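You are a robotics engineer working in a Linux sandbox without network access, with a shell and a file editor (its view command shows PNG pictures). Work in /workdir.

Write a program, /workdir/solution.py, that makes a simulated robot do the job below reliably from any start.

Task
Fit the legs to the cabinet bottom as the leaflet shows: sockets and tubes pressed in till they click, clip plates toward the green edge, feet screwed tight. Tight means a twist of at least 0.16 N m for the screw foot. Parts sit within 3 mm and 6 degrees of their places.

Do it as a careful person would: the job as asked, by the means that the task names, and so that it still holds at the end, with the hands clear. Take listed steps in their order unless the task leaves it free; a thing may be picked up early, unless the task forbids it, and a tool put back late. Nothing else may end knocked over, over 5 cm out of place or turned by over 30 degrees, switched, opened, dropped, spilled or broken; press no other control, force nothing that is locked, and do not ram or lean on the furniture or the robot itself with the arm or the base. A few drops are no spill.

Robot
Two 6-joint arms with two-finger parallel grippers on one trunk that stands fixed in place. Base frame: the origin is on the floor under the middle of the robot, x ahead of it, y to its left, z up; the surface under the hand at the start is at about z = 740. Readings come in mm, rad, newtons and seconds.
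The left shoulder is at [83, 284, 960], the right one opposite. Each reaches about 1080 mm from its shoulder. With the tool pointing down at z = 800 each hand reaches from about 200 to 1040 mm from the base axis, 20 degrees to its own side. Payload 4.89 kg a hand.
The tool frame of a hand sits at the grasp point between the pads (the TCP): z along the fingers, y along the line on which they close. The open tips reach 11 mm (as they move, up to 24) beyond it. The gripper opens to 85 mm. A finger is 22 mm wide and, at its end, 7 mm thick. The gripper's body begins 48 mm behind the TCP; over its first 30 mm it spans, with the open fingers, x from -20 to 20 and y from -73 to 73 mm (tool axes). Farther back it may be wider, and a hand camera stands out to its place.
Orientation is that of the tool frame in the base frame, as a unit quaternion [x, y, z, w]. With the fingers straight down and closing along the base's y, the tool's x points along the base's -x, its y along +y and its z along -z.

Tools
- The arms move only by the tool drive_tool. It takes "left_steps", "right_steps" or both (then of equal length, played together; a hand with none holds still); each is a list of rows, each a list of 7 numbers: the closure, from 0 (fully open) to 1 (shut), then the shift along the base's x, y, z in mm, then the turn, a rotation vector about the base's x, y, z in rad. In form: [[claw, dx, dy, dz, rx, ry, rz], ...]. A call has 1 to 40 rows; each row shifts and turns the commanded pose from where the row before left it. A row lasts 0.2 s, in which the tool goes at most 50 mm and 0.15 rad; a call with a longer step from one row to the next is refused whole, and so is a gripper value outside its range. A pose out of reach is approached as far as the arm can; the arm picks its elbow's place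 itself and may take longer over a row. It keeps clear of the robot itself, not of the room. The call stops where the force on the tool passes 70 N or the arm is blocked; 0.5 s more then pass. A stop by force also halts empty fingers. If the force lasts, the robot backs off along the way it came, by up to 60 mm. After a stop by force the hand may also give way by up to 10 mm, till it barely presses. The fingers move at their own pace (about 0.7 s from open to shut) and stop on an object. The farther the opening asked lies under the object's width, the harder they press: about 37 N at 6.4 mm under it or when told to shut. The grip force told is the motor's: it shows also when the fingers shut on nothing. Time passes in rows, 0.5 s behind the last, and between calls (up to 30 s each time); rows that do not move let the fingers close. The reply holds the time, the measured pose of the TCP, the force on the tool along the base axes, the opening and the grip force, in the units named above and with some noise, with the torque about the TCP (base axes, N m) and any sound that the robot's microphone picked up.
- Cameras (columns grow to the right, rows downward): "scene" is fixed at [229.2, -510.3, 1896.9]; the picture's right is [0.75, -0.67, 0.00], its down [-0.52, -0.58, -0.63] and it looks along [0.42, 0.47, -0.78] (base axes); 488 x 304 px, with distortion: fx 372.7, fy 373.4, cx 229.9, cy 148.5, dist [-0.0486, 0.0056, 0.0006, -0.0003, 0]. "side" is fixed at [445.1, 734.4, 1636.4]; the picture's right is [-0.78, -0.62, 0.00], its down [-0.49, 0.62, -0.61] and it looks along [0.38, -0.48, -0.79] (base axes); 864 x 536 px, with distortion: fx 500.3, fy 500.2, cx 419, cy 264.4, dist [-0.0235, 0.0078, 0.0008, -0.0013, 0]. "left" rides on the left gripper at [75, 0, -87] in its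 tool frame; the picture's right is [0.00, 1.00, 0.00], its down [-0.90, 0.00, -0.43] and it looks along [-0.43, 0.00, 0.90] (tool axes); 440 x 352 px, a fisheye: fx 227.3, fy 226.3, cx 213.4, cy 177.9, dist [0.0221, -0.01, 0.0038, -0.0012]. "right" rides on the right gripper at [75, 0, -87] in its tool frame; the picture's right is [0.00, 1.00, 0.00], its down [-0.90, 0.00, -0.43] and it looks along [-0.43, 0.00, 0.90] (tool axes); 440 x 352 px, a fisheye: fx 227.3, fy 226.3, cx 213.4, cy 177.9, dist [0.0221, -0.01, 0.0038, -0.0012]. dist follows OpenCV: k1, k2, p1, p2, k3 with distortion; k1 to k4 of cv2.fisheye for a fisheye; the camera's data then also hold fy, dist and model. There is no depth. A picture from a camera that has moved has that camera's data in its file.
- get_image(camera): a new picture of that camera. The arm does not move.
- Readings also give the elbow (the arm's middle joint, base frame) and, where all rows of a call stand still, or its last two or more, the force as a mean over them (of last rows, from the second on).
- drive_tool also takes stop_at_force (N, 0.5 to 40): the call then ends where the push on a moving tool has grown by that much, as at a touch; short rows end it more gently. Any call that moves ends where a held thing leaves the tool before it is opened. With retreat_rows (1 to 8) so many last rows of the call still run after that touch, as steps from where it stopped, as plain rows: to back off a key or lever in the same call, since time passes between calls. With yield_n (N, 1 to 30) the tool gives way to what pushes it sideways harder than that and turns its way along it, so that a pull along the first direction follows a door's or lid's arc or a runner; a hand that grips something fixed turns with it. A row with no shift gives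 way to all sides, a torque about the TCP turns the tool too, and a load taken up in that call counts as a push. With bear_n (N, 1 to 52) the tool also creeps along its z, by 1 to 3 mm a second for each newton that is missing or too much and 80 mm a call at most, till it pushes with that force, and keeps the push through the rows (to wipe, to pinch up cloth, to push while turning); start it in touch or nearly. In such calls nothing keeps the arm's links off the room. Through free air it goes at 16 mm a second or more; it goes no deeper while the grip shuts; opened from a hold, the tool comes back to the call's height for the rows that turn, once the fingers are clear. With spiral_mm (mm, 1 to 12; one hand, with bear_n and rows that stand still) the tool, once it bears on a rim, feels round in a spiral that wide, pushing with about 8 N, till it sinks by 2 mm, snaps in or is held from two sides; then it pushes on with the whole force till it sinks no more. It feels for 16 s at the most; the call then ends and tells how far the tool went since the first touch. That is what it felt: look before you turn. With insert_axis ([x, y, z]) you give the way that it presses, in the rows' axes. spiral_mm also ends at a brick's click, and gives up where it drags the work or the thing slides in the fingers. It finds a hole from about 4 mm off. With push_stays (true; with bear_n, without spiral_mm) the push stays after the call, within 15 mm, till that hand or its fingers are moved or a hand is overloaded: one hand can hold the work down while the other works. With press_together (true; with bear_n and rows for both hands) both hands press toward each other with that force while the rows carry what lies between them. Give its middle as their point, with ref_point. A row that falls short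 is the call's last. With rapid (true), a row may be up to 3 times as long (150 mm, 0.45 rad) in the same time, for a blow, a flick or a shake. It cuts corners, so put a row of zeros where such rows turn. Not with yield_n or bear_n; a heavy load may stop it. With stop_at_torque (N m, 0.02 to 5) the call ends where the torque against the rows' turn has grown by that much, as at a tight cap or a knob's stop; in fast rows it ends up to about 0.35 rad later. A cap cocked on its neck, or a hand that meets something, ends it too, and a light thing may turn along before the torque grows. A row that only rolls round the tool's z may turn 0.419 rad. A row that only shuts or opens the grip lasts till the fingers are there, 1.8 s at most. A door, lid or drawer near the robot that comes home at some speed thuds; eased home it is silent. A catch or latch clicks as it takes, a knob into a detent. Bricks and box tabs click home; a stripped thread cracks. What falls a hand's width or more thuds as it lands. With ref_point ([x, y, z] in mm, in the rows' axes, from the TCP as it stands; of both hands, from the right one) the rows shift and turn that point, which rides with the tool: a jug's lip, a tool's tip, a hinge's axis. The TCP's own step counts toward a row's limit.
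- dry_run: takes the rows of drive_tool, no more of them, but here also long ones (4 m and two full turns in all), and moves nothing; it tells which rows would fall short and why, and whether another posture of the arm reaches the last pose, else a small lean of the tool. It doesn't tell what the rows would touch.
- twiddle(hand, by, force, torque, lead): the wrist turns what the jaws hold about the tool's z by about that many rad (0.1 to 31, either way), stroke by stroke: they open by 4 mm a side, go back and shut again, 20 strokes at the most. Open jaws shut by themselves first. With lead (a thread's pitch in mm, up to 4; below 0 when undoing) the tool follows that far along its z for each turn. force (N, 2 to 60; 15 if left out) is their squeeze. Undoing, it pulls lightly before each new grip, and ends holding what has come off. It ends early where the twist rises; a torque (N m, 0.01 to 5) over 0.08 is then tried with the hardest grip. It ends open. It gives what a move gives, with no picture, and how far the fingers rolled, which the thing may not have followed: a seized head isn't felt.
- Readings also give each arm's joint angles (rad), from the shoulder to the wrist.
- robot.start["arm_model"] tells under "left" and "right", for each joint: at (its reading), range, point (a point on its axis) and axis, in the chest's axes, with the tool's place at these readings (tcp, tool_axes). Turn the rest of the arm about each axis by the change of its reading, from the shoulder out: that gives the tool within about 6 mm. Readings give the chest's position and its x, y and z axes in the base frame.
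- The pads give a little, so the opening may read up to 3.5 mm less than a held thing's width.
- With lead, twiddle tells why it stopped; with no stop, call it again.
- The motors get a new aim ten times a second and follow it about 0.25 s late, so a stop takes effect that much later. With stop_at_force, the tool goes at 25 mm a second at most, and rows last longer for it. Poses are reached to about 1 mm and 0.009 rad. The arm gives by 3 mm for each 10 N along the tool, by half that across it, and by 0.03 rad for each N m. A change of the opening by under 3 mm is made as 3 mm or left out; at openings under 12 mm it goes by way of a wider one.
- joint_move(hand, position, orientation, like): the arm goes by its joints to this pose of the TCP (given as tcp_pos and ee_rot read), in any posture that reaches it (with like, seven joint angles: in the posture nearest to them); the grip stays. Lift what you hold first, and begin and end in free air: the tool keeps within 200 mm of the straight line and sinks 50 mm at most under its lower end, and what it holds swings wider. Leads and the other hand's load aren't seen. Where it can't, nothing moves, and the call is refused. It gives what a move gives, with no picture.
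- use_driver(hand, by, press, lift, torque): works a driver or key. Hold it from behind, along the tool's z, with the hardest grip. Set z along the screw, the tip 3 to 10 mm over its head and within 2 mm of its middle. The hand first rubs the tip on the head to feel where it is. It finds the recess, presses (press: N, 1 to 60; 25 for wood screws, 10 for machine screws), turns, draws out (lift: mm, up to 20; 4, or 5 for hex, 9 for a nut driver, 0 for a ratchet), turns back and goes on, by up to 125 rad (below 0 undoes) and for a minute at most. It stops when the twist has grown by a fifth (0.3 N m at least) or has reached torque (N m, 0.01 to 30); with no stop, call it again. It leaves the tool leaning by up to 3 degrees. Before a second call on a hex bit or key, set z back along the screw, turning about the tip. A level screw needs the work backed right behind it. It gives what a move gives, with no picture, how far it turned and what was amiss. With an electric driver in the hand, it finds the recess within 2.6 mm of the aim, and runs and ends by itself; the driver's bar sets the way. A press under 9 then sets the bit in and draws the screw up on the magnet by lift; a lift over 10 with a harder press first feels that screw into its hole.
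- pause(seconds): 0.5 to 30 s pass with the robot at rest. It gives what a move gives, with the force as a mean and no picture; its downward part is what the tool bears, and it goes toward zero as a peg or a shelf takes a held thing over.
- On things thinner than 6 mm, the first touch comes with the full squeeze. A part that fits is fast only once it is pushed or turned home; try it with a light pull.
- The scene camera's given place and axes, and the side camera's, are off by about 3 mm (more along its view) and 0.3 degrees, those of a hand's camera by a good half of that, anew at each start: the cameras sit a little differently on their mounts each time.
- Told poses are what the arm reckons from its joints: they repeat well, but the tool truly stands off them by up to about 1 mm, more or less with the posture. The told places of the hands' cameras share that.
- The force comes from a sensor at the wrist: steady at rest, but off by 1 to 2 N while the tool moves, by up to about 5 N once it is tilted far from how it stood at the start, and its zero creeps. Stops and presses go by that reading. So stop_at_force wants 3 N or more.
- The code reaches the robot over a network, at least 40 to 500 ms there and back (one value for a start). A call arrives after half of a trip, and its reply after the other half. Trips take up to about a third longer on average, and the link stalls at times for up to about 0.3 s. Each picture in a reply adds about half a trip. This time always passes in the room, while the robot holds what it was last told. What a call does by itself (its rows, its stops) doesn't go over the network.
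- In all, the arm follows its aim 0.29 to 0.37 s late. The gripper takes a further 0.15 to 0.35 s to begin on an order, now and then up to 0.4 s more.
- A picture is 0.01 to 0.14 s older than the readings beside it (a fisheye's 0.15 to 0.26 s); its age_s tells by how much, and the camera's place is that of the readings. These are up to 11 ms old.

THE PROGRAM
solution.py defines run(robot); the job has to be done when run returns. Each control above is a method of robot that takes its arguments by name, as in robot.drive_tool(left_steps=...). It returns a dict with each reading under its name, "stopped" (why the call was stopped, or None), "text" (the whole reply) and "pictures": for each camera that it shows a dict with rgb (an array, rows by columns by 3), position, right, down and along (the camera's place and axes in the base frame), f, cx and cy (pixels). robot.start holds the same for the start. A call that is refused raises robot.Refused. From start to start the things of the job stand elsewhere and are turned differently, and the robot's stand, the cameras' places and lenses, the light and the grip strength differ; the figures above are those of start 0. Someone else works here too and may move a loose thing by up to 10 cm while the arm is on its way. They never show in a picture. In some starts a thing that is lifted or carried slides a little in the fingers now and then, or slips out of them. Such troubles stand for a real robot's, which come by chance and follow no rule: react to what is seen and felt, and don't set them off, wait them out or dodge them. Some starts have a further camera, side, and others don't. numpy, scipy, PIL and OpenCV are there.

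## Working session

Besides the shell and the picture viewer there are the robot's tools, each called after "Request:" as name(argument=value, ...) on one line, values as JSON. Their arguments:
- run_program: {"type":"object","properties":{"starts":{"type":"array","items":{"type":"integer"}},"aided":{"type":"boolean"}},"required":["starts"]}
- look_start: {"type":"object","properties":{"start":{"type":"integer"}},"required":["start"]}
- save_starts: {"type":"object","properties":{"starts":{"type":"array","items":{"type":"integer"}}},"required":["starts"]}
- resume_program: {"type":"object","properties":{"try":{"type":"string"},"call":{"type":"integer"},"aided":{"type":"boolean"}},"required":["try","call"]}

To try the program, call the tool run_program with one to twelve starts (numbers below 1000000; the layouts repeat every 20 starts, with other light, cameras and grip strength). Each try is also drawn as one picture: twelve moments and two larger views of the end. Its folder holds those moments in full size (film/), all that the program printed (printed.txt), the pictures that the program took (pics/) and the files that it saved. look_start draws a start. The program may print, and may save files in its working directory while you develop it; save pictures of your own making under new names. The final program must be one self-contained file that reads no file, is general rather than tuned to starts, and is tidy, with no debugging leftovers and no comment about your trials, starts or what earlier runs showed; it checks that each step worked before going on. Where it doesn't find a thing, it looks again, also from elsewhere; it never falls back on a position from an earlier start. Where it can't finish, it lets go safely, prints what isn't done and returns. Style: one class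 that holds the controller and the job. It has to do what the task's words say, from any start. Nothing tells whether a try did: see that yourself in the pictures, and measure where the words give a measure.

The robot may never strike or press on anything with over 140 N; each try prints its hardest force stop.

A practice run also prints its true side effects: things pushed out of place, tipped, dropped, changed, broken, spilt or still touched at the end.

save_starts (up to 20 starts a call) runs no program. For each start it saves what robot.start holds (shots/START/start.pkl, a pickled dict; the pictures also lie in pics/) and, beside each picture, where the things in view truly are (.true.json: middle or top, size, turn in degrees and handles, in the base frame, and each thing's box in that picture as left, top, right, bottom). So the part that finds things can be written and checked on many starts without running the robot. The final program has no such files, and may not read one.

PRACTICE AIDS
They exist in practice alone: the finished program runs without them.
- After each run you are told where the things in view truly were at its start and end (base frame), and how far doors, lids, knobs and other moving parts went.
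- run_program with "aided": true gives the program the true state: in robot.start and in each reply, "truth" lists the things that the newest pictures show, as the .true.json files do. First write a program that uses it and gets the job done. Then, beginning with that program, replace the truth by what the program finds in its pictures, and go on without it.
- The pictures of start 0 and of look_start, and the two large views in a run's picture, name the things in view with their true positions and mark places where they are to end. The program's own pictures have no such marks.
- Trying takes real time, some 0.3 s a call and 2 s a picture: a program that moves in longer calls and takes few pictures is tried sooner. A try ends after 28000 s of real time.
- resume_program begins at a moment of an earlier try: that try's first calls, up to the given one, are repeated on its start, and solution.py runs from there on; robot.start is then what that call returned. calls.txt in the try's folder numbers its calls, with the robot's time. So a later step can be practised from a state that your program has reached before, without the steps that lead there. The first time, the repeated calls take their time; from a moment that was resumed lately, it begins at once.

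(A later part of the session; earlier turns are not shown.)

```bash
cd /workdir; ls; cat mk.sh; wc -l src/*; cat src/00_head.py src/05_init.py src/10_geom.py
```

```text
dev
mk.sh
pics
runs
shots
solution.py
src
start0
#!/bin/sh
cd /workdir; cat src/*.py > solution.py
if [ "$1" = clean ]; then printf '\n\ndef run(robot):\n    LegFitter(robot).run()\n' >> solution.py; else cat dev/debug_tail.py >> solution.py; fi
python3 -c "import ast;ast.parse(open('solution.py').read())"; wc -l solution.py
  123 src/00_head.py
   31 src/05_init.py
   79 src/10_geom.py
  190 src/20_see.py
   75 src/30_panel.py
  192 src/40_parts.py
  227 src/50_plan.py
  144 src/60_move.py
  165 src/70_find.py
  359 src/80_job.py
 1585 total
"""Fits four legs to a cabinet bottom: sockets, tubes, kickboard clips, feet.

Lengths are in mm, angles in rad, forces in N. A hand pose is [x, y, z, yaw, pitch]: the jaws close along a level
line, yaw turns the hand about the vertical and pitch leans the fingers forward. A part's frame has its origin
under it on its axis, with z along that axis.
"""
from collections import namedtuple
from itertools import product
from types import SimpleNamespace

import cv2
import numpy as np
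from scipy.spatial.transform import Rotation

UP = np.array([0.0, 0.0, 1.0])
DEG = np.pi / 180
HANDS = ("left", "right")
TABLE_GUESS = 740.0
FULL_OPENING = 85.0
CAMERA_MOUNT = {"position": (75, 0, -87), "right": (0, 1, 0), "down": (-0.9, 0, -0.43), "along": (-0.43, 0, 0.9)}
WOOD_TINT = (1.0, 0.85, 0.65)
EDGE_BIAS = 0.2
LEAST_GAP = 2.5
TRAVEL_GAP = 14.0
# A way may rise, pull in toward the robot by some share and keep only a share of the hand's pitch.
RISES = (0, 15, 30, 50, 75, 100, 130, 170, 220)
DETOURS = ((0, 1), (0.15, 1), (0, 0), (0.5, 1), (0.3, 0))
TIP_GAP = 2.0
LEAST_SLACK = 6.0
APPROACH = 70.0
LEAVE = 50.0
LIFT = 25.0
RELEASE = 18.0
HOVER = 18.0
GRASP_PITCHES = np.array([-65, -55, -45, -35, -25, -15, -8, 0, 5, 10, 15, 20, 25, 30, 35, 40, 45, 50, 55, 60, 65]) * DEG
UPRIGHT = 9 * DEG
WALL_ROOM = 18.0
TOUCH = 4.0
SIDE_STIFFNESS = 6.7
PRESS = 50.0
HARDEST_PRESS = 52.0
TRIES = 8
MOST_REGRASPS = 5
MARGINAL = 100.0
MOST_TURNS = 7
THREAD_PITCH = 3.0
TIGHT = 0.26
# Hand poses over the table on the left of the panel, in the panel's frame; mirrored for its right.
SURVEY_POSES = np.array([(-60, 110, 272, 0, 0), (-34, 305, 242, 0, 0), (26, 325, 232, 90 * DEG, 0),
                         (96, 355, 232, 0, 10 * DEG), (26, 345, 232, -90 * DEG, 0)])
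SURVEY_SHIFTS = ((0, 0), (-60, 60), (60, 40), (-90, -80))
PARKING = np.array([-365.0, 445.0, 300.0])
LEAFLET_LEAN = 27 * DEG
LEAFLET_HEIGHT = 310.0

# The cabinet bottom in its own frame: origin in the middle of its top face, green edge toward -x.
PANEL_HALF = np.array([133.0, 250.0])
PANEL_THICKNESS = 18.0
GREEN_WIDTH = 6.0
LEG_SPOTS = {"rear left": (83.0, 190.0), "front left": (-81.0, 190.0),
             "rear right": (83.0, -190.0), "front right": (-81.0, -190.0)}
STAGING_SPOTS = [(x, y, 0) for x in (-75, -15) for y in (-75, 0, 75)]
PEG_PATTERN = np.array([[20.0, 20.0], [-20.0, 20.0], [-20.0, -20.0], [20.0, -20.0]])

# The parts in the leaflet's order, and their heights over the panel's top: where each first meets its leg, how far it
# then sinks without force and where it ends.
ENTRY = {"socket": 0.0, "tube": 30.0, "clip": 130.0, "foot": 130.0}
REST = {"socket": -6.0, "tube": 7.0, "clip": 30.0, "foot": 122.0}
SEAT = {"socket": -10.0, "tube": 6.0, "clip": 30.0, "foot": 110.0}
CLIP_BORE = 17.0
CLIP_TIP = 14 * DEG
CLIP_ASKEW = 4 * DEG

# How much of a part's outline has to lie on edges, and how much of it has to look solid, for it to count as seen.
LEAST_SHARE = {"socket": 0.4, "tube": 0.4, "clip": 0.33, "foot": 0.4}
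LEAST_SHARE_CLOSE = {"socket": 0.38, "tube": 0.3, "clip": 0.24, "foot": 0.38}
LEAST_FILL = {"socket": 0.55, "tube": 0.45, "clip": 0.2, "foot": 0.55}

# Poses of loose parts in degrees. Likely ones: kind, headings, tilt, spin. Odd ones: tilts, number of headings, spins.
LIKELY_POSES = (("socket", range(0, 90, 15), 0, 0), ("foot", [0], 0, 0),
                ("tube", [0], 0, 0), ("tube", range(0, 180, 12), 90, 0),
                ("clip", range(0, 360, 15), 0, 0), ("clip", range(0, 180, 15), 90, 180))
ODD_POSES = {"socket": ((35, 70, 105, 140, 180), 12, (0, 30, 60)), "tube": ((55, 72, 89), 24, [0]),
             "clip": ((25, 60, 90), 10, range(0, 360, 45)), "foot": ((35, 75, 105, 140, 180), 16, [0])}
ODD_WORTH = 0.85
SEEDS = 4
THREAD_LENGTH = 38.0

# The pads close along a line on the anchor, where the part has that width. They go past it by the bite, but no farther
# down the part than the room there. Turned by whole steps (degrees) round the part, a grip is as good. The first grip
# of each kind is the one to fit it with; the others only move it about.
Grip = namedtuple("Grip", "anchor line width bite room step", defaults=(99, 180))
GRIPS = {
    "socket": (Grip((0, 0, 29), (0, 1, 0), 41.5, 18, 16, 90), Grip((0, 0, 25), (0, 0, 1), 30, 10),
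               Grip((0, 0, 11.5), (0, 1, 0), 56, 12), Grip((0, 0, 11.5), (1, 0, 0), 56, 12)),
    "tube": tuple(Grip((0, 0, height), (0, 1, 0), 33.5, 17, 99, 10) for height in (100, 65, 30)),
    "clip": (Grip((-28, 0, 9), (0, 1, 0), 44, 18), Grip((-21, 0, 15), (1, 0, 0), 18, 5),
             *(Grip((0, 0, 9), line, 40, 14) for line in ((0, 1, 0), (0.42, 0.91, 0), (-0.42, 0.91, 0))),
             *(Grip((-7, y, 9), (1, 0, 0), 47, 10) for y in (-11, 11))),
    "foot": (Grip((0, 0, 33), (0, 1, 0), 56, 13, 99, 10), Grip((0, 0, 12), (0, 1, 0), 40, 8, 99, 10),
             Grip((0, 0, 20), (0, 0, 1), 40, 10)),
}

# Shapes are unions of rounded boxes: x, y, yaw, half length, half width, corner radius, bottom, top.
SHAPES = {
    "panel": [(0, 0, 0, *PANEL_HALF, 0, -PANEL_THICKNESS, 0)],
    "socket": [(0, 0, 0, 27.9, 27.9, 0, 10, 13), (0, 0, 0, 0, 0, 19.9, 13, 40)]
    + [(x, y, 0, 0, 0, 3, 0, 10) for x, y in PEG_PATTERN],
    "tube": [(0, 0, 0, 0, 0, 16.3, 0, 122.6)],
    "clip": [(-28.1, 0, 0, 2.2, 21.9, 0, 0.4, 17.4), (-22, 0, 0, 5, 8.5, 0, 0.4, 17.4)]
    + [(18.7 * np.cos(a), 18.7 * np.sin(a), a, 1.7, 5.6, 0, 0.4, 17.4) for a in np.arange(52, 309, 32) * DEG],
    "foot": [(0, 0, 0, 0, 0, 27.8, 28, 40), (0, 0, 0, 0, 0, 19.9, 0, 28)],
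}
# The clip's ground plan: half of it from the plate round the open ring, then the whole.
CLIP_HALF = [(-30.3, 0), (-30.3, -21.7), (-25.8, -21.7), (-25.8, -8.5)]
CLIP_HALF += [(radius * np.cos(a), radius * np.sin(a)) for radius, ends in ((20.7, (-155.8, -36)), (17.1, (-36, -174)))
              for a in np.linspace(*ends, 12) * DEG]
CLIP_CONTOUR = np.vstack([CLIP_HALF, np.array(CLIP_HALF[:0:-1]) * [1, -1]])


class LegFitter:
    """Controller and job in one: it sees with the hand cameras, plans with a model of the cell and feels its way."""

    def __init__(self, robot):
        self.robot = robot
        self.reply = robot.start
        self.table = TABLE_GUESS
        self.table_span = self.panel = None
        self.walls, self.stands, self.loose, self.tried = [], [], [], []
        self.surveyed = self.clicked = False
        self.legs = [SimpleNamespace(name=name, spot=np.array(spot), fitted=[], done=[], sure=True)
                     for name, spot in LEG_SPOTS.items()]
        self.steps = [(kind, leg) for kind in SEAT for leg in self.legs if kind != "clip" or leg.spot[0] < 0]
        self.arms = {hand: self.read_arm(hand) for hand in HANDS}
        for hand in HANDS:
            self.take_aim(hand)

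    def read_arm(self, hand):
        """An arm's state, with its link lengths taken from the robot's own model."""
        start = self.robot.start
        model, chest = start["arm_model"][hand], np.array(start["chest axes"], float)
        points = np.array([*model["point"], model["tcp"]]) @ chest + start["chest position"]
        axes = np.array(model["axis"]) @ chest
        wrist = points[6] + axes[6] * ((points[5] - points[6]) @ axes[6])
        normal = axes[1] * np.sign(np.cross(points[4] - points[0], axes[1])[2])
        upper, fore = (np.linalg.norm(np.cross(points[b] - points[a], normal)) for a, b in ((1, 3), (3, 4)))
        return SimpleNamespace(
            base=points[0], upper=upper, fore=fore, offset=(wrist - points[0]) @ normal,
            link=abs((wrist - points[4]) @ axes[5]), length=np.linalg.norm(points[7] - wrist),
            roll_limit=model["range"][6][1], winding=np.sign([axes[0, 2], axes[6] @ (wrist - points[7])]),
            opening=start[hand + "_width"], claw=0.0, held=None, parked=False,
            mount=np.array(CAMERA_MOUNT["position"], float), tint=np.array(WOOD_TINT),
            bias=np.zeros(3), level=None, pictures=0, pose=np.zeros(5), aim=None)

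    # ------------------------------------------------------------------ geometry

    @staticmethod
    def about_z(angle):
        c, s = np.cos(angle), np.sin(angle)
        return np.array([[c, -s, 0.0], [s, c, 0.0], [0.0, 0.0, 1.0]])

    @staticmethod
    def wrap(angle, period=2 * np.pi):
        return (angle + period / 2) % period - period / 2

    @staticmethod
    def tool_axes(pose):
        """Rotation matrices of hand poses; their columns are the tool's x, y and z."""
        cy, sy, cp, sp = np.cos(pose[..., 3]), np.sin(pose[..., 3]), np.cos(pose[..., 4]), np.sin(pose[..., 4])
        rows = [[-cp * cy, -sy, sp * cy], [-cp * sy, cy, sp * sy], [-sp, 0 * sp, -cp]]
        return np.stack([np.stack(row, -1) for row in rows], -2)

    @staticmethod
    def tip_reach(opening):
        """How far the fingertips stand beyond the TCP."""
        return np.sqrt(57.0 ** 2 - (opening / 2 - 6.5) ** 2) - 33.3

    @staticmethod
    def make(kind, pos, rot, shape=None):
        shape = np.array(SHAPES[kind] if shape is None else shape, float)
        return SimpleNamespace(kind=kind, pos=np.array(pos, float), rot=np.array(rot, float), shape=shape)

    def corners(self, box, sides=32):
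        """Vertices of one rounded box of a shape."""
        x, y, yaw, half_x, half_y, radius, bottom, top = box
        count = sides if radius else 4
        angle = (np.arange(count) + 0.5) * 2 * np.pi / count
        ring = np.stack([np.cos(angle), np.sin(angle), 0 * angle], 1)
        ring = (np.sign(ring) * [half_x, half_y, 0] + radius * ring) @ self.about_z(yaw).T + [x, y, 0]
        return np.vstack([ring + bottom * UP, ring + top * UP])

    @staticmethod
    def distance(thing, points):
        """Signed distance from points to a thing."""
        local = (points - thing.pos) @ thing.rot
        nearest = np.inf
        for x, y, yaw, half_x, half_y, radius, bottom, top in thing.shape:
            dx, dy = local[..., 0] - x, local[..., 1] - y
            u = np.abs(dx * np.cos(yaw) + dy * np.sin(yaw)) - half_x
            v = np.abs(dy * np.cos(yaw) - dx * np.sin(yaw)) - half_y
            side = np.hypot(np.maximum(u, 0), np.maximum(v, 0)) + np.minimum(np.maximum(u, v), 0) - radius
            end = np.abs(local[..., 2] - (bottom + top) / 2) - (top - bottom) / 2
            gap = np.hypot(np.maximum(side, 0), np.maximum(end, 0)) + np.minimum(np.maximum(side, end), 0)
            nearest = np.minimum(nearest, gap)
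        return nearest

    @staticmethod
    def middle(thing):
        return thing.pos + thing.rot[:, 2] * (thing.shape[:, 6].min() + thing.shape[:, 7].max()) / 2

    def turned(self, thing, turn, shift=0.0):
        """A copy of a thing, turned about its middle by a rotation vector and then shifted."""
        middle, turn = self.middle(thing), Rotation.from_rotvec(turn).as_matrix()
        return self.make(thing.kind, middle + turn @ (thing.pos - middle) + shift, turn @ thing.rot, thing.shape)

    def flipped(self, thing):
        return self.turned(thing, np.pi * thing.rot[:, 0])

    def hull(self, thing):
        """Points all over a thing's outside."""
        return np.vstack([self.corners(box, 12) for box in thing.shape]) @ thing.rot.T + thing.pos

    def jaws(self, tcp, tool, opening):
        """The gripper as its camera sees it, extruded along the closing line: four boxes of fingertips, then links."""
        gap, tip = opening / 2, self.tip_reach(opening)
        half = [(tip - 19, 6.6, 13.3, 3.7, gap - 0.1, gap + 6.2), (tip - 26.3, 7, 11, 3, gap + 5, gap + 10),
                (tip - 46, 11, 7, 0, gap, gap + 15), (-78, 12, 27, 0, gap + 8, 56 + 0.22 * opening)]
        half += [(z, 19, 5, 0, y - 5, y + 8) for z, y in np.linspace([tip - 54, gap + 4], [-72, 16], 4)]
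        half += [(-75, 20, 21, 0, 0, 30)]
        shape = [(0, z, 0, wide, long, radius, *sorted((side * inner, side * outer)))
                 for z, wide, long, radius, inner, outer in half for side in (-1, 1)]
        return self.make("jaws", tcp, tool[:, [0, 2, 1]] * [1, 1, -1], shape)
```

```bash
cd /workdir; cat src/60_move.py src/70_find.py
```

```text
    # ------------------------------------------------------------------ moving

    def reading(self, hand):
        """The measured TCP and tool axes, in the frame that the hand's pictures are told in."""
        return (self.reply[hand + "_tcp_pos"] - self.arms[hand].bias,
                Rotation.from_quat(self.reply[hand + "_ee_rot"]).as_matrix())

    def take_aim(self, hand):
        """Takes the measured pose for the commanded one, which the next rows start from."""
        arm = self.arms[hand]
        arm.aim = tcp, tool = self.reading(hand)
        wound = arm.winding @ np.take(self.reply[hand + "_joint angles"], [0, 6])
        yaw = wound + self.wrap(np.arctan2(-tool[0, 1], tool[1, 1]) - wound)
        arm.pose = np.r_[tcp, yaw, np.arctan2(-tool[2, 0], -tool[2, 2])]

    def drive(self, hand, poses, still=0, **options):
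        """Plays poses as rows of whole tenths of a mm, then rows that stand still; returns whether that was stopped."""
        arm, rows = self.arms[hand], []
        for pose in poses:
            shift, tool = np.round(pose[:3] - arm.aim[0], 1), self.tool_axes(pose)
            rows.append([arm.claw, *shift, *Rotation.from_matrix(tool @ arm.aim[1].T).as_rotvec()])
            arm.aim = arm.aim[0] + shift, tool
        rows += [[arm.claw] + [0.0] * 6] * still
        for first in range(0, len(rows), 40):
            steps = np.array(rows[first:first + 40]).tolist()
            self.reply = self.robot.drive_tool(**{hand + "_steps": steps}, **options)
            arm.opening = self.reply[hand + "_width"]
            self.clicked |= "snap" in self.reply["text"] or "click" in self.reply["text"]
            short = "out of reach" in self.reply["text"]
            slipped = arm.held is not None and (arm.opening < 6 or "left the tool" in self.reply["text"])
            if self.reply["stopped"] or short or slipped:
                self.take_aim(hand)
                if slipped:
                    kind, arm.held = arm.held.kind, None
                    raise RuntimeError(f"the {kind} slipped out of the {hand} hand")
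                if not self.reply["stopped"]:
                    raise RuntimeError(f"the {hand} hand fell short of a pose")
                return True
        if len(poses):
            arm.pose = np.array(poses[-1])
        return False

    def move(self, hand, *corners):
        """Goes through free air along straight lines, with a rest at each corner, and makes sure that it arrived."""
        arm = self.arms[hand]
        for _ in range(3):
            poses, start = [], arm.pose
            for corner in corners:
                if np.abs(corner - start).max() > 1e-6:
                    poses += [*self.line(start, corner, 44), corner, corner]
                start = corner
            if self.drive(hand, poses + [start]):
                raise RuntimeError(f"the {hand} hand was stopped on its way: {self.reply['stopped']}")
            tcp, tool = self.reading(hand)
            turn = Rotation.from_matrix(tool @ arm.aim[1].T).as_rotvec()
            if np.linalg.norm(tcp - arm.aim[0]) < 1.6 and np.linalg.norm(turn) < 0.014:
                arm.aim = (arm.aim[0] + 0.3 * (tcp - arm.aim[0]), Rotation.from_rotvec(0.3 * turn).as_matrix() @ arm.aim[1])
                return
            self.take_aim(hand)
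            corners = corners[-1:]

    def travel(self, hand, *goals):
        """Goes to the first of these poses that there is a clear way to."""
        for goal in goals:
            corners = self.route(hand, goal)
            if corners is not None:
                return self.move(hand, *corners)
        raise RuntimeError(f"the {hand} hand has no clear way")

    def force(self, hand):
        return np.array(self.reply[hand + "_contact_force"], float)

    def feel(self, hand, goal, step, touch=TOUCH):
        """Goes straight toward a pose in steps of this length; returns whether a touch ended that."""
        arm = self.arms[hand]
        start, way = arm.pose, goal - arm.pose
        touched = self.drive(hand, self.line(start, goal, step, 0.03), 2, stop_at_force=touch)
        if touched and "row's line" in self.reply["text"]:
            arm.pose = start + way * np.clip((arm.pose - start)[:3] @ way[:3] / max(way[:3] @ way[:3], 1e-6), 0, 1)
            arm.aim = arm.pose[:3], self.tool_axes(arm.pose)
        return touched

    def lower(self, hand, drop, step, touch=TOUCH):
        """Goes down by this shift, giving way to what pushes sideways; returns whether it came to bear on something."""
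        arm, idle = self.arms[hand], self.force(hand)
        goal, stalls = self.shifted(arm.pose, drop), 0
        while stalls < 2:
            height = arm.pose[2]
            if not self.feel(hand, goal, step, touch):
                return False
            push = (self.force(hand) - idle) * [1, 1, 0]
            if np.linalg.norm(push) < 1.2:
                break
            give = push / max(SIDE_STIFFNESS, np.linalg.norm(push))
            goal = self.shifted(goal, give)
            self.drive(hand, [self.shifted(arm.pose, give)], 2)
            stalls += height - arm.pose[2] < 0.8
        return True

    def bear_down(self, hand, force, **options):
        """Presses straight down with this force."""
        self.drive(hand, [], 10, bear_n=force, insert_axis=[0, 0, -1], **options)
        self.take_aim(hand)

    def set_opening(self, hand, opening):
        self.arms[hand].claw = float(np.clip(1 - opening / FULL_OPENING, 0, 1))
        self.drive(hand, [], 3)

    def release(self, hand):
        """Opens the jaws a little and draws them back along the fingers."""
        arm = self.arms[hand]
        arm.held = None
        self.set_opening(hand, arm.opening + RELEASE)
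        self.move(hand, self.shifted(arm.pose, back=LEAVE))

    def park(self, hand):
        """Takes a hand up and back from the table, to its own side."""
        arm = self.arms[hand]
        if not arm.parked:
            self.travel(hand, np.r_[self.panel.pos + PARKING * [1, 1 if hand == "left" else -1, 1], 0, 0])
            arm.parked = True

    def use(self, hand):
        """Makes room for one hand to work."""
        self.park(HANDS[hand == "left"])
        self.arms[hand].parked = False

    def look(self, hand):
        """A new picture of a hand's camera. Its place also tells the steady error of the hand's readings."""
        arm = self.arms[hand]
        view = self.make_view(hand, self.robot.get_image(camera=hand)["pictures"][hand])
        arm.pictures += 1
        change = (self.reading(hand)[0] - view.tcp) * max(1 / arm.pictures, 0.2)
        arm.bias, arm.aim = arm.bias + change, (arm.aim[0] - change, arm.aim[1])
        return view

    def look_from(self, hand, pose):
        """A picture from a pose, or from as near to it as there is a way."""
        inward = (self.panel.pos - (120, 0, 0) - pose[:3]) * [1, 1, 0]
        self.travel(hand, *(self.shifted(pose, pull * inward + rise * UP)
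                            for pull in (0, 0.1, 0.2, 0.35, 0.5) for rise in (0, 60)), self.arms[hand].pose)
        return self.look(hand)


    # ------------------------------------------------------------------ finding the work

    def first_look(self):
        """Finds the panel and the table from high in front of the robot."""
        views = []
        for x, y in ((700, 0), (620, 120), (780, 60), (560, -20)):
            for hand, side in zip(HANDS, (1, -1)):
                start, goal = self.arms[hand].pose, np.array([x, y + side * 180, self.table + 310, 0, 0])
                self.set_opening(hand, FULL_OPENING)
                self.move(hand, np.r_[start[0], goal[1:]], goal)
                views.append(self.look(hand))
            if self.find_panel(views):
                self.map_room(views)
                return
        raise RuntimeError("the cabinet bottom isn't in sight")

    def survey(self, shift=(0, 0)):
        """Looks over the table from many sides and finds the panel and the loose parts anew."""
        first = not self.surveyed
        views = []
        for hand, side in zip(HANDS, (1, -1)):
            self.use(hand)
            self.set_opening(hand, FULL_OPENING)
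            yaw = np.arctan2(self.panel.rot[1, 0], self.panel.rot[0, 0])
            own = [self.look_from(hand, np.r_[self.panel.pos + self.panel.rot @ pose[:3], pose[3] + yaw, pose[4]])
                   for pose in (SURVEY_POSES + [*shift, 0, 0, 0]) * [1, side, 1, side, 1]]
            if first:
                self.calibrate(hand, own)
                own = [self.make_view(hand, view.picture) for view in own]
            views += own
        self.place_panel(views, first)
        if first:
            self.table = self.panel.pos[2] - PANEL_THICKNESS
            self.map_room(views)
        self.loose = self.find_parts(views)
        self.surveyed = True

    def place_panel(self, views, first):
        """Finds the panel by its green edge, then exactly by its free holes and by the legs that it has."""
        before = self.panel
        if not self.find_panel(views[::len(SURVEY_POSES)]) or (
                not first and np.abs(self.corners(before.shape[0]) @ (self.panel.rot - before.rot).T
                                     + self.panel.pos - before.pos).max() < 7):
            self.panel = before
        spots = [leg.spot for leg in self.legs if not leg.fitted]
        if spots and self.match_holes(views, spots, (8, 8, 4 if first else 0.01, 0.02), (14, 8, 4, 3)) > 12:
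            return
        pairs = []
        for leg in self.legs:
            if leg.fitted:
                stack = self.stack(leg)
                before = stack.pos.copy()
                if self.fit(stack, self.near_views(stack, views), 6 * np.eye(6)[:2], (12, 8, 5, 3, 2)) > 0.35:
                    pairs.append((before, stack.pos))
        if pairs:
            old, new = np.array(pairs).swapaxes(0, 1)
            lever = old - old.mean(0)
            turn = self.about_z(np.cross(lever, new - old)[:, 2].sum() / ((lever ** 2).sum() + 100))
            self.panel.pos, self.panel.rot = new.mean(0) + turn @ (self.panel.pos - old.mean(0)), turn @ self.panel.rot

    def stack(self, leg):
        """What is fitted on a leg as one thing, without the pegs that the panel hides."""
        boxes = np.vstack([SHAPES[kind] + np.r_[np.zeros(6), SEAT[kind], SEAT[kind]] for kind in leg.fitted])
        return self.make("leg", self.panel.pos + self.panel.rot @ [*leg.spot, 0], self.panel.rot, boxes[boxes[:, 7] > 0])

    def stacks(self):
        return [self.stack(leg) for leg in self.legs if leg.fitted]

    def without(self, view, things):
        """A view in which these things, and what they hide, aren't seen."""
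        seen = view.seen.copy()
        for thing in things:
            if np.all((self.corners(thing.shape[0], 4) @ thing.rot.T + thing.pos - view.origin) @ view.axes[:, 2] > 10):
                seen &= ~self.paint(view, thing, 3)
        return SimpleNamespace(**{**vars(view), "seen": seen})

    def others(self, *left_out):
        """The loose parts and the legs, but for these."""
        return ([part for part in self.loose if all(part is not thing for thing in left_out)]
                + [self.stack(leg) for leg in self.legs if leg.fitted and all(leg is not thing for thing in left_out)])

    def check_loose(self, view):
        """Makes sure that the loose parts near a camera are still where they were found."""
        for part in self.loose:
            way = self.middle(part) - view.origin
            if np.linalg.norm(way) > 330 or way @ view.axes[:, 2] < 60:
                continue
            mask = self.paint(view, part, 0)
            shown = mask & view.seen
            if shown.sum() > max(0.5 * mask.sum(), 60) and view.solid[shown].mean() < LEAST_FILL[part.kind]:
                if self.fit(self.turned(part, 0 * UP), [view], self.play(part, 2, 0.05)) < LEAST_SHARE_CLOSE[part.kind]:
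                    raise RuntimeError(f"a {part.kind} isn't where it was")

    def find_in_hand(self, hand, view):
        """Measures how the held part lies between the pads; it may have slid or turned there."""
        arm = self.arms[hand]
        view, expected = self.without(view, self.others()), self.in_room(arm.held, view.tcp, view.tool)
        x, y, z = view.tool.T
        swing = 0.06 * np.r_[np.cross(y, self.middle(expected) - view.tcp), y]
        slides = np.array([np.r_[3 * x, 0, 0, 0], np.r_[3 * z, 0, 0, 0], swing])
        spin = expected.rot[:, 2] * (0.15 if expected.kind == "socket" else 0.005)
        play = [np.r_[0.3 * y, 0, 0, 0], np.r_[0, 0, 0, 0.003 * x], np.r_[0, 0, 0, spin]]
        best, best_share = None, 0.27
        for start in (0 * swing, *(2.5 * slides), *(-2.5 * slides)):
            part = self.turned(expected, start[3:], start[:3])
            share = self.fit(part, [view], [*slides, *play], (10, 6, 4, 3, 2, 2))
            if share > best_share + 0.03:
                best, best_share = part, share
        self.note("in hand", hand, best_share, expected, best)
        if best is None:
            raise RuntimeError(f"the {expected.kind} isn't seen between the pads")
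        arm.held = self.in_hand(best, view.tcp, view.tool)
        return best

    def find_leg(self, hand, leg, views):
        """Measures a leg, or its holes, and corrects the panel's place by that; returns the way that the leg leans,
        or None where the views don't show enough of it."""
        arm, before = self.arms[hand], self.turned(self.panel, 0 * UP)
        self.panel.pos[2] = arm.level or self.panel.pos[2]
        if not leg.fitted:
            count = self.match_holes(views, [leg.spot], (5, 5, 1, 0.006), (15, 5, 2.5))
            self.note("holes", count, self.panel.pos - before.pos)
            if count < 3:
                self.panel = before
                return None
            arm.level = self.panel.pos[2]
            return UP
        stack = self.stack(leg)
        foot, lean = stack.pos.copy(), 0.008 * ("tube" in leg.fitted)
        freedom = [(3, 0, 0, 0, 0, 0), (0, 3, 0, 0, 0, 0), (0, 0, 0.3, 0, 0, 0)]
        freedom += [np.r_[np.cross(turn, self.middle(stack) - foot), turn] for turn in lean * np.eye(3)[:2]]
        share = self.fit(stack, [self.without(view, self.others(leg)) for view in views], freedom, (12, 8, 5, 3, 2, 2))
        self.note("leg", leg, share, foot, stack)
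        if share < 0.35:
            return None
        self.panel.pos[:2] += (stack.pos - foot)[:2]
        return stack.rot[:, 2]

    def find_on_leg(self, hand, kind, leg):
        """Takes a picture and finds a part on a leg in it, at whatever height; the panel's place is corrected by that.
        A part that isn't there no longer counts as fitted."""
        view = self.without(self.look(hand), self.others(leg))
        if kind == "clip":
            self.find_leg(hand, leg, [view])
            heights = np.arange(SEAT[kind], REST["foot"] - 20 if "foot" in leg.fitted else ENTRY[kind], 10)
            turns, freedom = np.array([0, 14, -14, 28, -28]) * DEG, np.diag([0.5, 0.5, 2, 0, 0, 0.12])
        else:
            heights, turns, freedom = np.arange(SEAT[kind], REST[kind] + 1, 4), [0], np.diag([2, 2, 2, 0, 0, 0.05])
        best, best_share = None, LEAST_SHARE_CLOSE[kind]
        for turn, height in product(turns, heights):
            part = self.seated(kind, leg, height)
            part.rot, part.shape = self.about_z(turn) @ part.rot, part.shape[part.shape[:, 7] + SEAT[kind] > 0]
            share = self.fit(part, [view], freedom[[0, 1, 2, 5]], (8, 5, 3, 2, 2))
            if share > best_share:
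                best, best_share = part, share + 0.03
        self.note("check", leg, kind, best_share, best)
        if best is None:
            if leg.fitted[-1] == kind and not leg.sure:
                leg.fitted.pop()
            raise RuntimeError(f"no {kind} is seen on the {leg.name} leg")
        if kind != "clip":
            self.panel.pos[:2] += (best.pos - self.seated(kind, leg).pos)[:2]
        return best
```

```bash
cd /workdir; cat src/80_job.py
```

```text
    # ------------------------------------------------------------------ taking parts and putting them down

    def fetch(self, kind, leg):
        """Takes a loose part for a leg and returns the hand that has it. What has fallen over, is in the way or
        can't go to the leg as it lies is first stood between the legs."""
        for _ in range(MOST_REGRASPS):
            standing = [part for part in self.loose if part.kind == kind and self.upright(part)]
            fallen = [part for part in self.loose if part.kind == kind and not self.upright(part)]
            in_the_way = [part for part in self.loose if self.floor_under(self.middle(part)) > self.table
                          and np.linalg.norm((self.middle(part) - self.seated(kind, leg).pos)[:2]) < 105]
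            plan = (self.choose(fallen, leg, False) or self.choose(standing, leg, True)
                    or self.choose(in_the_way, leg, False) or self.choose(standing, leg, False))
            if plan is None:
                raise RuntimeError(f"no hand can take a {kind}" if standing + fallen else f"no {kind} is in sight")
            self.pick(plan)
            if plan.fitting:
                return plan.hand
            self.put_down(plan.hand)
            if not self.upright(plan.part):
                self.survey()
        raise RuntimeError(f"no {kind} comes to stand so that it can be fitted")

    def pick(self, plan):
        """Takes a loose part and lifts it, after looking from above and from close by that it is still there."""
        hand, part, arm = plan.hand, plan.part, self.arms[plan.hand]
        self.tried.append(plan.pose)
        self.use(hand)
        near = self.shifted(plan.pose, back=APPROACH)
        self.travel(hand, self.shifted(near, max(self.table + 180 - near[2], 0) * UP), self.shifted(near, 30 * UP),
                    arm.pose)
        self.set_opening(hand, plan.opening)
        self.check_loose(self.look(hand))
        self.travel(hand, near)
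        view = self.look(hand)
        self.check_loose(view)
        before = self.turned(part, 0 * UP)
        share = self.fit(part, [self.without(view, self.others(part))], self.play(part, 3, 0.1), (10, 6, 4, 3, 2, 2))
        self.note("pick", plan, share, before, part)
        poses = self.grasps(part, plan.grip)
        moved = np.linalg.norm(self.middle(part) - self.middle(before))
        if share < LEAST_SHARE_CLOSE[part.kind] or moved > 8 or not len(poses):
            raise RuntimeError(f"the {part.kind} isn't where it was")
        pose = min(poses, key=lambda pose: np.abs(pose[3:] - plan.pose[3:]).sum())
        self.move(hand, self.shifted(pose, back=APPROACH - 15))
        if self.feel(hand, pose, 4) and np.linalg.norm(arm.pose[:3] - pose[:3]) > 3:
            self.move(hand, self.shifted(pose, back=APPROACH))
            raise RuntimeError(f"the fingers met something on their way to the {part.kind}")
        self.set_opening(hand, 0)
        if abs(arm.opening - plan.grip.width) > (4 if plan.fitting else 11):
            self.set_opening(hand, plan.opening)
            self.move(hand, self.shifted(pose, back=APPROACH))
            raise RuntimeError(f"the jaws didn't close on the {part.kind}")
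        arm.held = self.in_hand(part, *self.reading(hand))
        arm.held.pos[1] -= (arm.held.pos + arm.held.rot @ plan.grip.anchor)[1]
        self.loose = [thing for thing in self.loose if thing is not part]
        self.move(hand, self.shifted(pose, LIFT * UP))

    def hold_over(self, hand, target):
        """The hand pose that has the held part at a target, or else on a free spot between the legs."""
        arm = self.arms[hand]
        cost, pose = self.best_hold(hand, arm.held, arm.opening, target, self.loose)
        if not np.isfinite(cost):
            raise RuntimeError(f"the {arm.held.kind} can't be brought to a place as it is held")
        return pose

    def put_down(self, hand):
        """Stands the held part between the legs and lets go of it."""
        pose = self.hold_over(hand, None)
        self.travel(hand, self.shifted(pose, LIFT * UP))
        self.feel(hand, self.shifted(pose, -8 * UP), 2)
        part = self.in_room(self.arms[hand].held, *self.reading(hand))
        self.note("put", hand, np.degrees(pose[3:]), self.arms[hand].pose - pose, self.true(part))
        yaw = np.arctan2(part.rot[1, 0], part.rot[0, 0])
        self.loose.append(self.make(part.kind, [*self.middle(part)[:2], self.panel.pos[2]], self.about_z(yaw)))
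        self.release(hand)

    # ------------------------------------------------------------------ putting parts on the legs

    def line_up(self, hand, leg):
        """Shows the held part beside its leg and measures both; returns the hand poses at its entry and at rest."""
        arm, kind = self.arms[hand], self.arms[hand].held.kind
        over = self.shifted(self.hold_over(hand, self.seated(kind, leg)), (ENTRY[kind] - SEAT[kind] + HOVER) * UP)
        across = self.tool_axes(over)[:, 1]
        across *= np.sign(across @ (self.panel.pos - over[:3]))
        back = (arm.base - over[:3]) * [1, 1, 0] / np.linalg.norm((arm.base - over[:3])[:2])
        views, axis = [], None
        for side in (75, 100, -75, -100):
            goals = (self.shifted(over, side * across + pull * back) for pull in (0, 30, 60))
            corners = next(filter(None, (self.route(hand, goal) for goal in goals)), None) if axis is None else None
            if corners:
                self.move(hand, *corners)
                view = self.look(hand)
                views.append(self.without(view, [self.find_in_hand(hand, view)]))
                axis = self.find_leg(hand, leg, views)
        if axis is None:
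            raise RuntimeError(f"the {leg.name} leg's place isn't seen where it was")
        poses = []
        for height in (ENTRY[kind], REST[kind]):
            target = self.seated(kind, leg, height)
            target.pos[:2] += axis[:2] * height
            poses.append(min(self.holds_at(arm.held, target), key=lambda pose: abs(pose[3] - over[3])))
        self.travel(hand, self.shifted(poses[0], HOVER * UP))
        return poses

    def back_out(self, hand, entry, reason):
        self.move(hand, self.shifted(entry, HOVER * UP))
        raise RuntimeError(reason)

    def set_in(self, hand, leg):
        """Lowers the held socket, tube or foot into its leg, feeling for the way in, and presses it till it clicks."""
        arm, kind = self.arms[hand], self.arms[hand].held.kind
        entry, rest = self.line_up(hand, leg)
        if self.feel(hand, self.shifted(entry, 5 * UP), 3):
            self.back_out(hand, entry, f"the {kind} met something over its place")
        way = (rest - entry)[:3] / (entry[2] - rest[2])
        self.clicked = False
        on_rim = self.lower(hand, 10 * way, 1.2)
        if on_rim:
            self.bear_down(hand, 10)
        if arm.pose[2] > entry[2] - 3.5 and not self.clicked:
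            self.bear_down(hand, PRESS if kind == "socket" else 10, spiral_mm=4)
        if arm.pose[2] > entry[2] - 2.5 and not self.clicked:
            self.back_out(hand, entry, f"the {kind} didn't go into its place")
        if arm.pose[2] > rest[2] + 8 and not self.clicked:
            self.lower(hand, (arm.pose[2] - rest[2] - 5) * way, 3)
        if arm.pose[2] > rest[2] + 1.5 and not self.clicked:
            self.lower(hand, min(arm.pose[2] - rest[2] + 8, 16) * way, 1.2)
        if not self.clicked:
            self.bear_down(hand, 10 if kind == "foot" else PRESS)
        self.note("set", hand, leg, on_rim, self.clicked, entry, rest)
        if arm.pose[2] > rest[2] + 4 and not self.clicked:
            self.back_out(hand, entry, f"the {kind} stuck on its way down")

    def slide_on(self, hand, leg):
        """Hooks the held clip over its tube plate side first, levels it and slides it down onto the socket."""
        arm = self.arms[hand]
        entry, rest = self.line_up(hand, leg)
        clip = self.in_room(arm.held, entry[:3], self.tool_axes(entry))
        ahead, across = clip.rot[:, 0], self.tool_axes(entry)[:, 1]
        heel, tip = clip.pos - CLIP_BORE * ahead, CLIP_TIP * np.sign(np.cross(across, UP) @ ahead)
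        tipped = np.r_[heel + Rotation.from_rotvec(-tip * across).apply(entry[:3] - heel), entry[3], entry[4] + tip]
        self.move(hand, self.shifted(tipped, 8 * UP - 3 * ahead))
        idle = self.force(hand)
        if self.feel(hand, self.shifted(tipped, -3 * UP - 3 * ahead), 1, 3) and arm.pose[2] > tipped[2] - 1:
            self.back_out(hand, entry, "the clip met the end of its tube")
        self.feel(hand, self.shifted(arm.pose, 6.5 * ahead), 0.5, 3)
        give = (self.force(hand) - idle) * [1, 1, 0] / SIDE_STIFFNESS - 0.5 * ahead
        shift = self.reading(hand)[0] - tipped[:3] + give
        self.note("hook", shift, give)
        self.feel(hand, self.shifted(entry, shift - 3 * UP), 1, 6)
        way = (rest - entry)[:3] / (entry[2] - rest[2])
        self.lower(hand, (arm.pose[2] - rest[2] - 4) * way, 3, 6)
        self.note("set", hand, leg, False, False, entry, rest)
        if arm.pose[2] > entry[2] - 15:
            self.back_out(hand, entry, "the clip didn't go over its tube")
        self.lower(hand, 8 * way, 1)

    def mount(self, kind, leg):
        """Brings a loose part onto a leg and lets go of it. One that slips out may have dropped into its place."""
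        hand, self.clicked = self.fetch(kind, leg), False
        for _ in range(2):
            leg.sure = self.attempt(self.slide_on if kind == "clip" else self.set_in, hand, leg)
            if leg.sure or self.arms[hand].held is None:
                leg.fitted.append(kind)
                if self.clicked and kind in ("socket", "tube"):
                    leg.done.append(kind)
                return self.release(hand)
        raise RuntimeError(f"the {kind} doesn't go on as it is held")

    # ------------------------------------------------------------------ making parts fast

    def press_home(self, leg):
        """Presses on the rim of a socket or tube with the fingertips, for one that didn't click in the grip."""
        kind, hand = leg.fitted[-1], self.hands_for(leg)[0]
        arm, opening, top = self.arms[hand], GRIPS[kind][0].width - 12, np.max(SHAPES[kind], 0)[7]
        self.use(hand)
        self.look_over(hand, self.seated(kind, leg, max(top + 60, 160)).pos)
        self.find_on_leg(hand, kind, leg)
        rim = self.seated(kind, leg, REST[kind] + top).pos
        poses = [self.shifted(np.r_[rim, 0, pitch * DEG], back=self.tip_reach(opening)) for pitch in (0, 5, 10, 15)]
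        self.set_opening(hand, opening)
        self.travel(hand, *(self.shifted(pose, 14 * UP) for pose in poses))
        above, self.clicked = arm.pose, False
        touched = self.feel(hand, self.shifted(above, -24 * UP), 1.5)
        sunk = above[2] - 14 - arm.pose[2]
        if touched and sunk > -3.5:
            self.bear_down(hand, HARDEST_PRESS)
            if not self.clicked:
                self.drive(hand, self.line(arm.pose, self.shifted(arm.pose, -3 * UP), 1), 3)
        self.note("press", touched, self.clicked, sunk, self.force(hand))
        self.move(hand, self.shifted(above, 10 * UP))
        if not self.clicked and not (touched and sunk > REST[kind] - SEAT[kind] - 2):
            raise RuntimeError(f"the {kind} doesn't go home")

    def look_over(self, hand, point):
        """Brings the open hand to this point, or near it, where its camera sees the leg under it."""
        self.travel(hand, *(np.r_[point - [back, 0, 0], 0, 15 * DEG] for back in (30, 60, 90)))
        self.set_opening(hand, FULL_OPENING)

    def set_right(self, leg):
        """Makes sure that a clip rests on its socket with its plate toward the green edge; else takes it by the plate,
        turns it there and pushes it down."""
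        hand, grip = self.hands_for(leg)[0], GRIPS["clip"][0]
        arm, opening = self.arms[hand], grip.width + RELEASE
        self.use(hand)
        for _ in range(3):
            self.look_over(hand, self.seated("clip", leg, 135).pos - [55, 0, 0])
            clip, place = self.find_on_leg(hand, "clip", leg), self.seated("clip", leg)
            if clip.pos[2] - place.pos[2] < 2.5 and clip.rot[:, 0] @ place.rot[:, 0] > np.cos(CLIP_ASKEW):
                return
            poses = self.grasps(clip, grip)
            ends = np.array([min(self.holds_at(self.in_hand(clip, pose[:3], self.tool_axes(pose)), place),
                                 key=lambda end: abs(end[3] - pose[3])) for pose in poses])
            samples = [self.shifted(stage, back=back) for stage in (poses, ends) for back in (0, LEAVE / 2, LEAVE)]
            cost = self.strain(*self.tightest(hand, samples, opening, self.loose)) + (poses[:, 3:] ** 2).sum(1)
            if cost.min() > MARGINAL:
                raise RuntimeError("no hand can take the clip on its tube")
            pose, end = poses[cost.argmin()], ends[cost.argmin()]
            self.set_opening(hand, opening)
            self.travel(hand, self.shifted(pose, back=LEAVE))
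            if self.feel(hand, pose, 4):
                raise RuntimeError("the fingers met something on their way to the clip")
            self.set_opening(hand, 0)
            self.note("right", np.degrees(pose[3:]), np.degrees(end[3:]), arm.opening, self.force(hand))
            if abs(arm.opening - grip.width) < 4:
                self.feel(hand, np.r_[end[:2], pose[2], end[3:]], 1.5, 8)
                self.lower(hand, (end[2] - arm.pose[2] - 1) * UP, 2)
            self.release(hand)
        raise RuntimeError("the clip doesn't stay turned toward the green edge")

    def stroke(self, leg):
        """The hand, and its poses at falling yaw, for the longest clear turn of a foot that stands on its tube."""
        best = (-np.inf, None, None)
        grasps = self.grasps(self.seated("foot", leg, REST["foot"]), GRIPS["foot"][0])
        for hand in self.hands_for(leg):
            for pitch in np.array([0, 5, 10, 15, 20]) * DEG:
                poses = grasps[np.isclose(grasps[:, 4], pitch)][::-1]
                samples = [self.shifted(poses, rise * UP) for rise in (SEAT["foot"] - REST["foot"], 35)]
                gap, slack = self.tightest(hand, samples, GRIPS["foot"][0].width + RELEASE, self.loose)
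                clear = (gap > 4) & (slack > 10)
                for run in np.split(np.arange(len(poses)), np.flatnonzero(np.diff(clear)) + 1):
                    run = run[max(len(run) - 25, 0) // 2:][:25]
                    score = len(run) - pitch / DEG
                    if clear[run[0]] and len(run) > 3 and score > best[0]:
                        best = (score, hand, poses[run])
            if best[1] is not None:
                return best[1:]
        raise RuntimeError(f"no hand can turn the {leg.name} foot")

    def twist(self, hand):
        return self.reply[hand + "_ft_torque"][2]

    @staticmethod
    def along(arc, start, end, step):
        """Poses on an arc from one yaw (left out) to another."""
        yaws = np.linspace(start, end, int(np.ceil(abs(end - start) / step + 1e-6)) + 1)[1:]
        return np.column_stack([np.interp(-yaws, -arc[:, 3], column) for column in arc.T])

    def turn_foot(self, hand, arc):
        """One stroke: grips the foot and turns it along an arc; returns whether it is tight."""
        arm, idle = self.arms[hand], self.twist(hand)
        self.set_opening(hand, 0)
        if abs(arm.opening - GRIPS["foot"][0].width) > 4:
            raise RuntimeError("the jaws didn't close on the foot")
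        seating = self.drive(hand, self.along(arc, arc[0, 3], arc[-1, 3], 0.108), 1, stop_at_torque=0.1)
        while (seating or self.twist(hand) - idle > 0.1) and self.twist(hand) - idle < TIGHT and arm.pose[3] > arc[-1, 3]:
            step = np.clip((TIGHT - self.twist(hand) + idle) / 0.04, 1, 4) * DEG
            self.drive(hand, self.along(arc, arm.pose[3], max(arm.pose[3] - step, arc[-1, 3]), step), 3)
        return self.twist(hand) - idle >= TIGHT

    def screw(self, leg):
        """Turns a foot down its thread stroke by stroke, till the twist that it bears shows that it is tight."""
        hand, poses = self.stroke(leg)
        arm, opening, before = self.arms[hand], GRIPS["foot"][0].width + RELEASE, self.panel.pos.copy()
        self.use(hand)
        self.travel(hand, self.shifted(poses[len(poses) // 2], 50 * UP))
        self.set_opening(hand, opening)
        foot = self.find_on_leg(hand, "foot", leg)
        poses = self.shifted(poses, self.panel.pos - before)
        thread, lead = REST["foot"] - SEAT["foot"], THREAD_PITCH / (2 * np.pi)
        sunk = np.clip(self.seated("foot", leg, REST["foot"]).pos[2] - foot.pos[2], 0, thread)
        self.travel(hand, self.shifted(poses[0], 35 * UP))
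        if self.feel(hand, self.shifted(poses[0], -sunk * UP), 4):
            raise RuntimeError("the fingers met the foot")
        for _ in range(int(MOST_TURNS * 2 * np.pi / (poses[0, 3] - poses[-1, 3])) + 1):
            arc = self.shifted(poses, -np.minimum(sunk + (poses[0, 3] - poses[:, 3]) * lead, thread + 1)[:, None] * UP)
            tight = self.turn_foot(hand, arc)
            sunk = min(sunk + (poses[0, 3] - arm.pose[3]) * lead, thread)
            self.note("stroke", hand, sunk, np.degrees(arm.pose[3]), self.twist(hand), self.force(hand))
            if tight:
                return self.release(hand)
            self.set_opening(hand, opening)
            if self.drive(hand, self.along(self.shifted(poses, -sunk * UP), arm.pose[3], poses[0, 3], 0.14), 2):
                raise RuntimeError(f"the {hand} hand was stopped as it turned back")
        raise RuntimeError("the foot doesn't get tight")

    # ------------------------------------------------------------------ seeing it through

    def fit_part(self, kind, leg):
        """One step of the leaflet, taken up from wherever it was left."""
        if kind not in leg.fitted:
            self.mount(kind, leg)
        if kind not in leg.done:
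            {"clip": self.set_right, "foot": self.screw}.get(kind, self.press_home)(leg)
            leg.done.append(kind)

    def free_hand(self, hand):
        """Has a hand put down what it holds and draws it back from whatever it is at."""
        arm = self.arms[hand]
        self.drive(hand, [], 2)
        self.take_aim(hand)
        if arm.held is not None:
            self.use(hand)
            if not self.attempt(self.put_down, hand) and arm.held is not None:
                self.feel(hand, self.shifted(arm.pose, (self.table - arm.pose[2]) * UP), 4)
                self.release(hand)
        elif arm.claw == 1 or self.panel is not None and self.clearance(hand, arm.pose, arm.opening)[0][0] < TRAVEL_GAP:
            self.release(hand)

    def attempt(self, step, *arguments):
        """Runs a step; returns whether it went through."""
        try:
            step(*arguments)
            return True
        except (RuntimeError, self.robot.Refused) as setback:
            print(f"Setback: {setback}")
            self.note("setback", setback)
            return False

    def persist(self, step, *arguments):
        """Tries a step till it goes through; after each setback it frees the hands and looks again from elsewhere."""
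        for number in range(TRIES):
            if self.attempt(step, *arguments):
                return True
            for hand in HANDS:
                self.attempt(self.free_hand, hand)
            if self.surveyed:
                self.attempt(self.survey, SURVEY_SHIFTS[number % len(SURVEY_SHIFTS)])
        return False

    def note(self, *facts):
        pass

    def true(self, part):
        pass

    def run(self):
        if self.persist(self.first_look) and self.persist(self.survey):
            given_up = []
            for kind, leg in self.steps:
                if leg.name not in given_up and not self.persist(self.fit_part, kind, leg):
                    given_up.append(leg.name)
            for leg in self.legs:
                if "clip" in leg.done and not self.persist(self.set_right, leg):
                    leg.done.remove("clip")
            for hand in HANDS:
                self.attempt(self.park, hand)
        undone = [f"{leg.name} {kind}" for kind, leg in self.steps if kind not in leg.done]
        print("Not done: " + ", ".join(undone) if undone else "All legs are fitted.")
```

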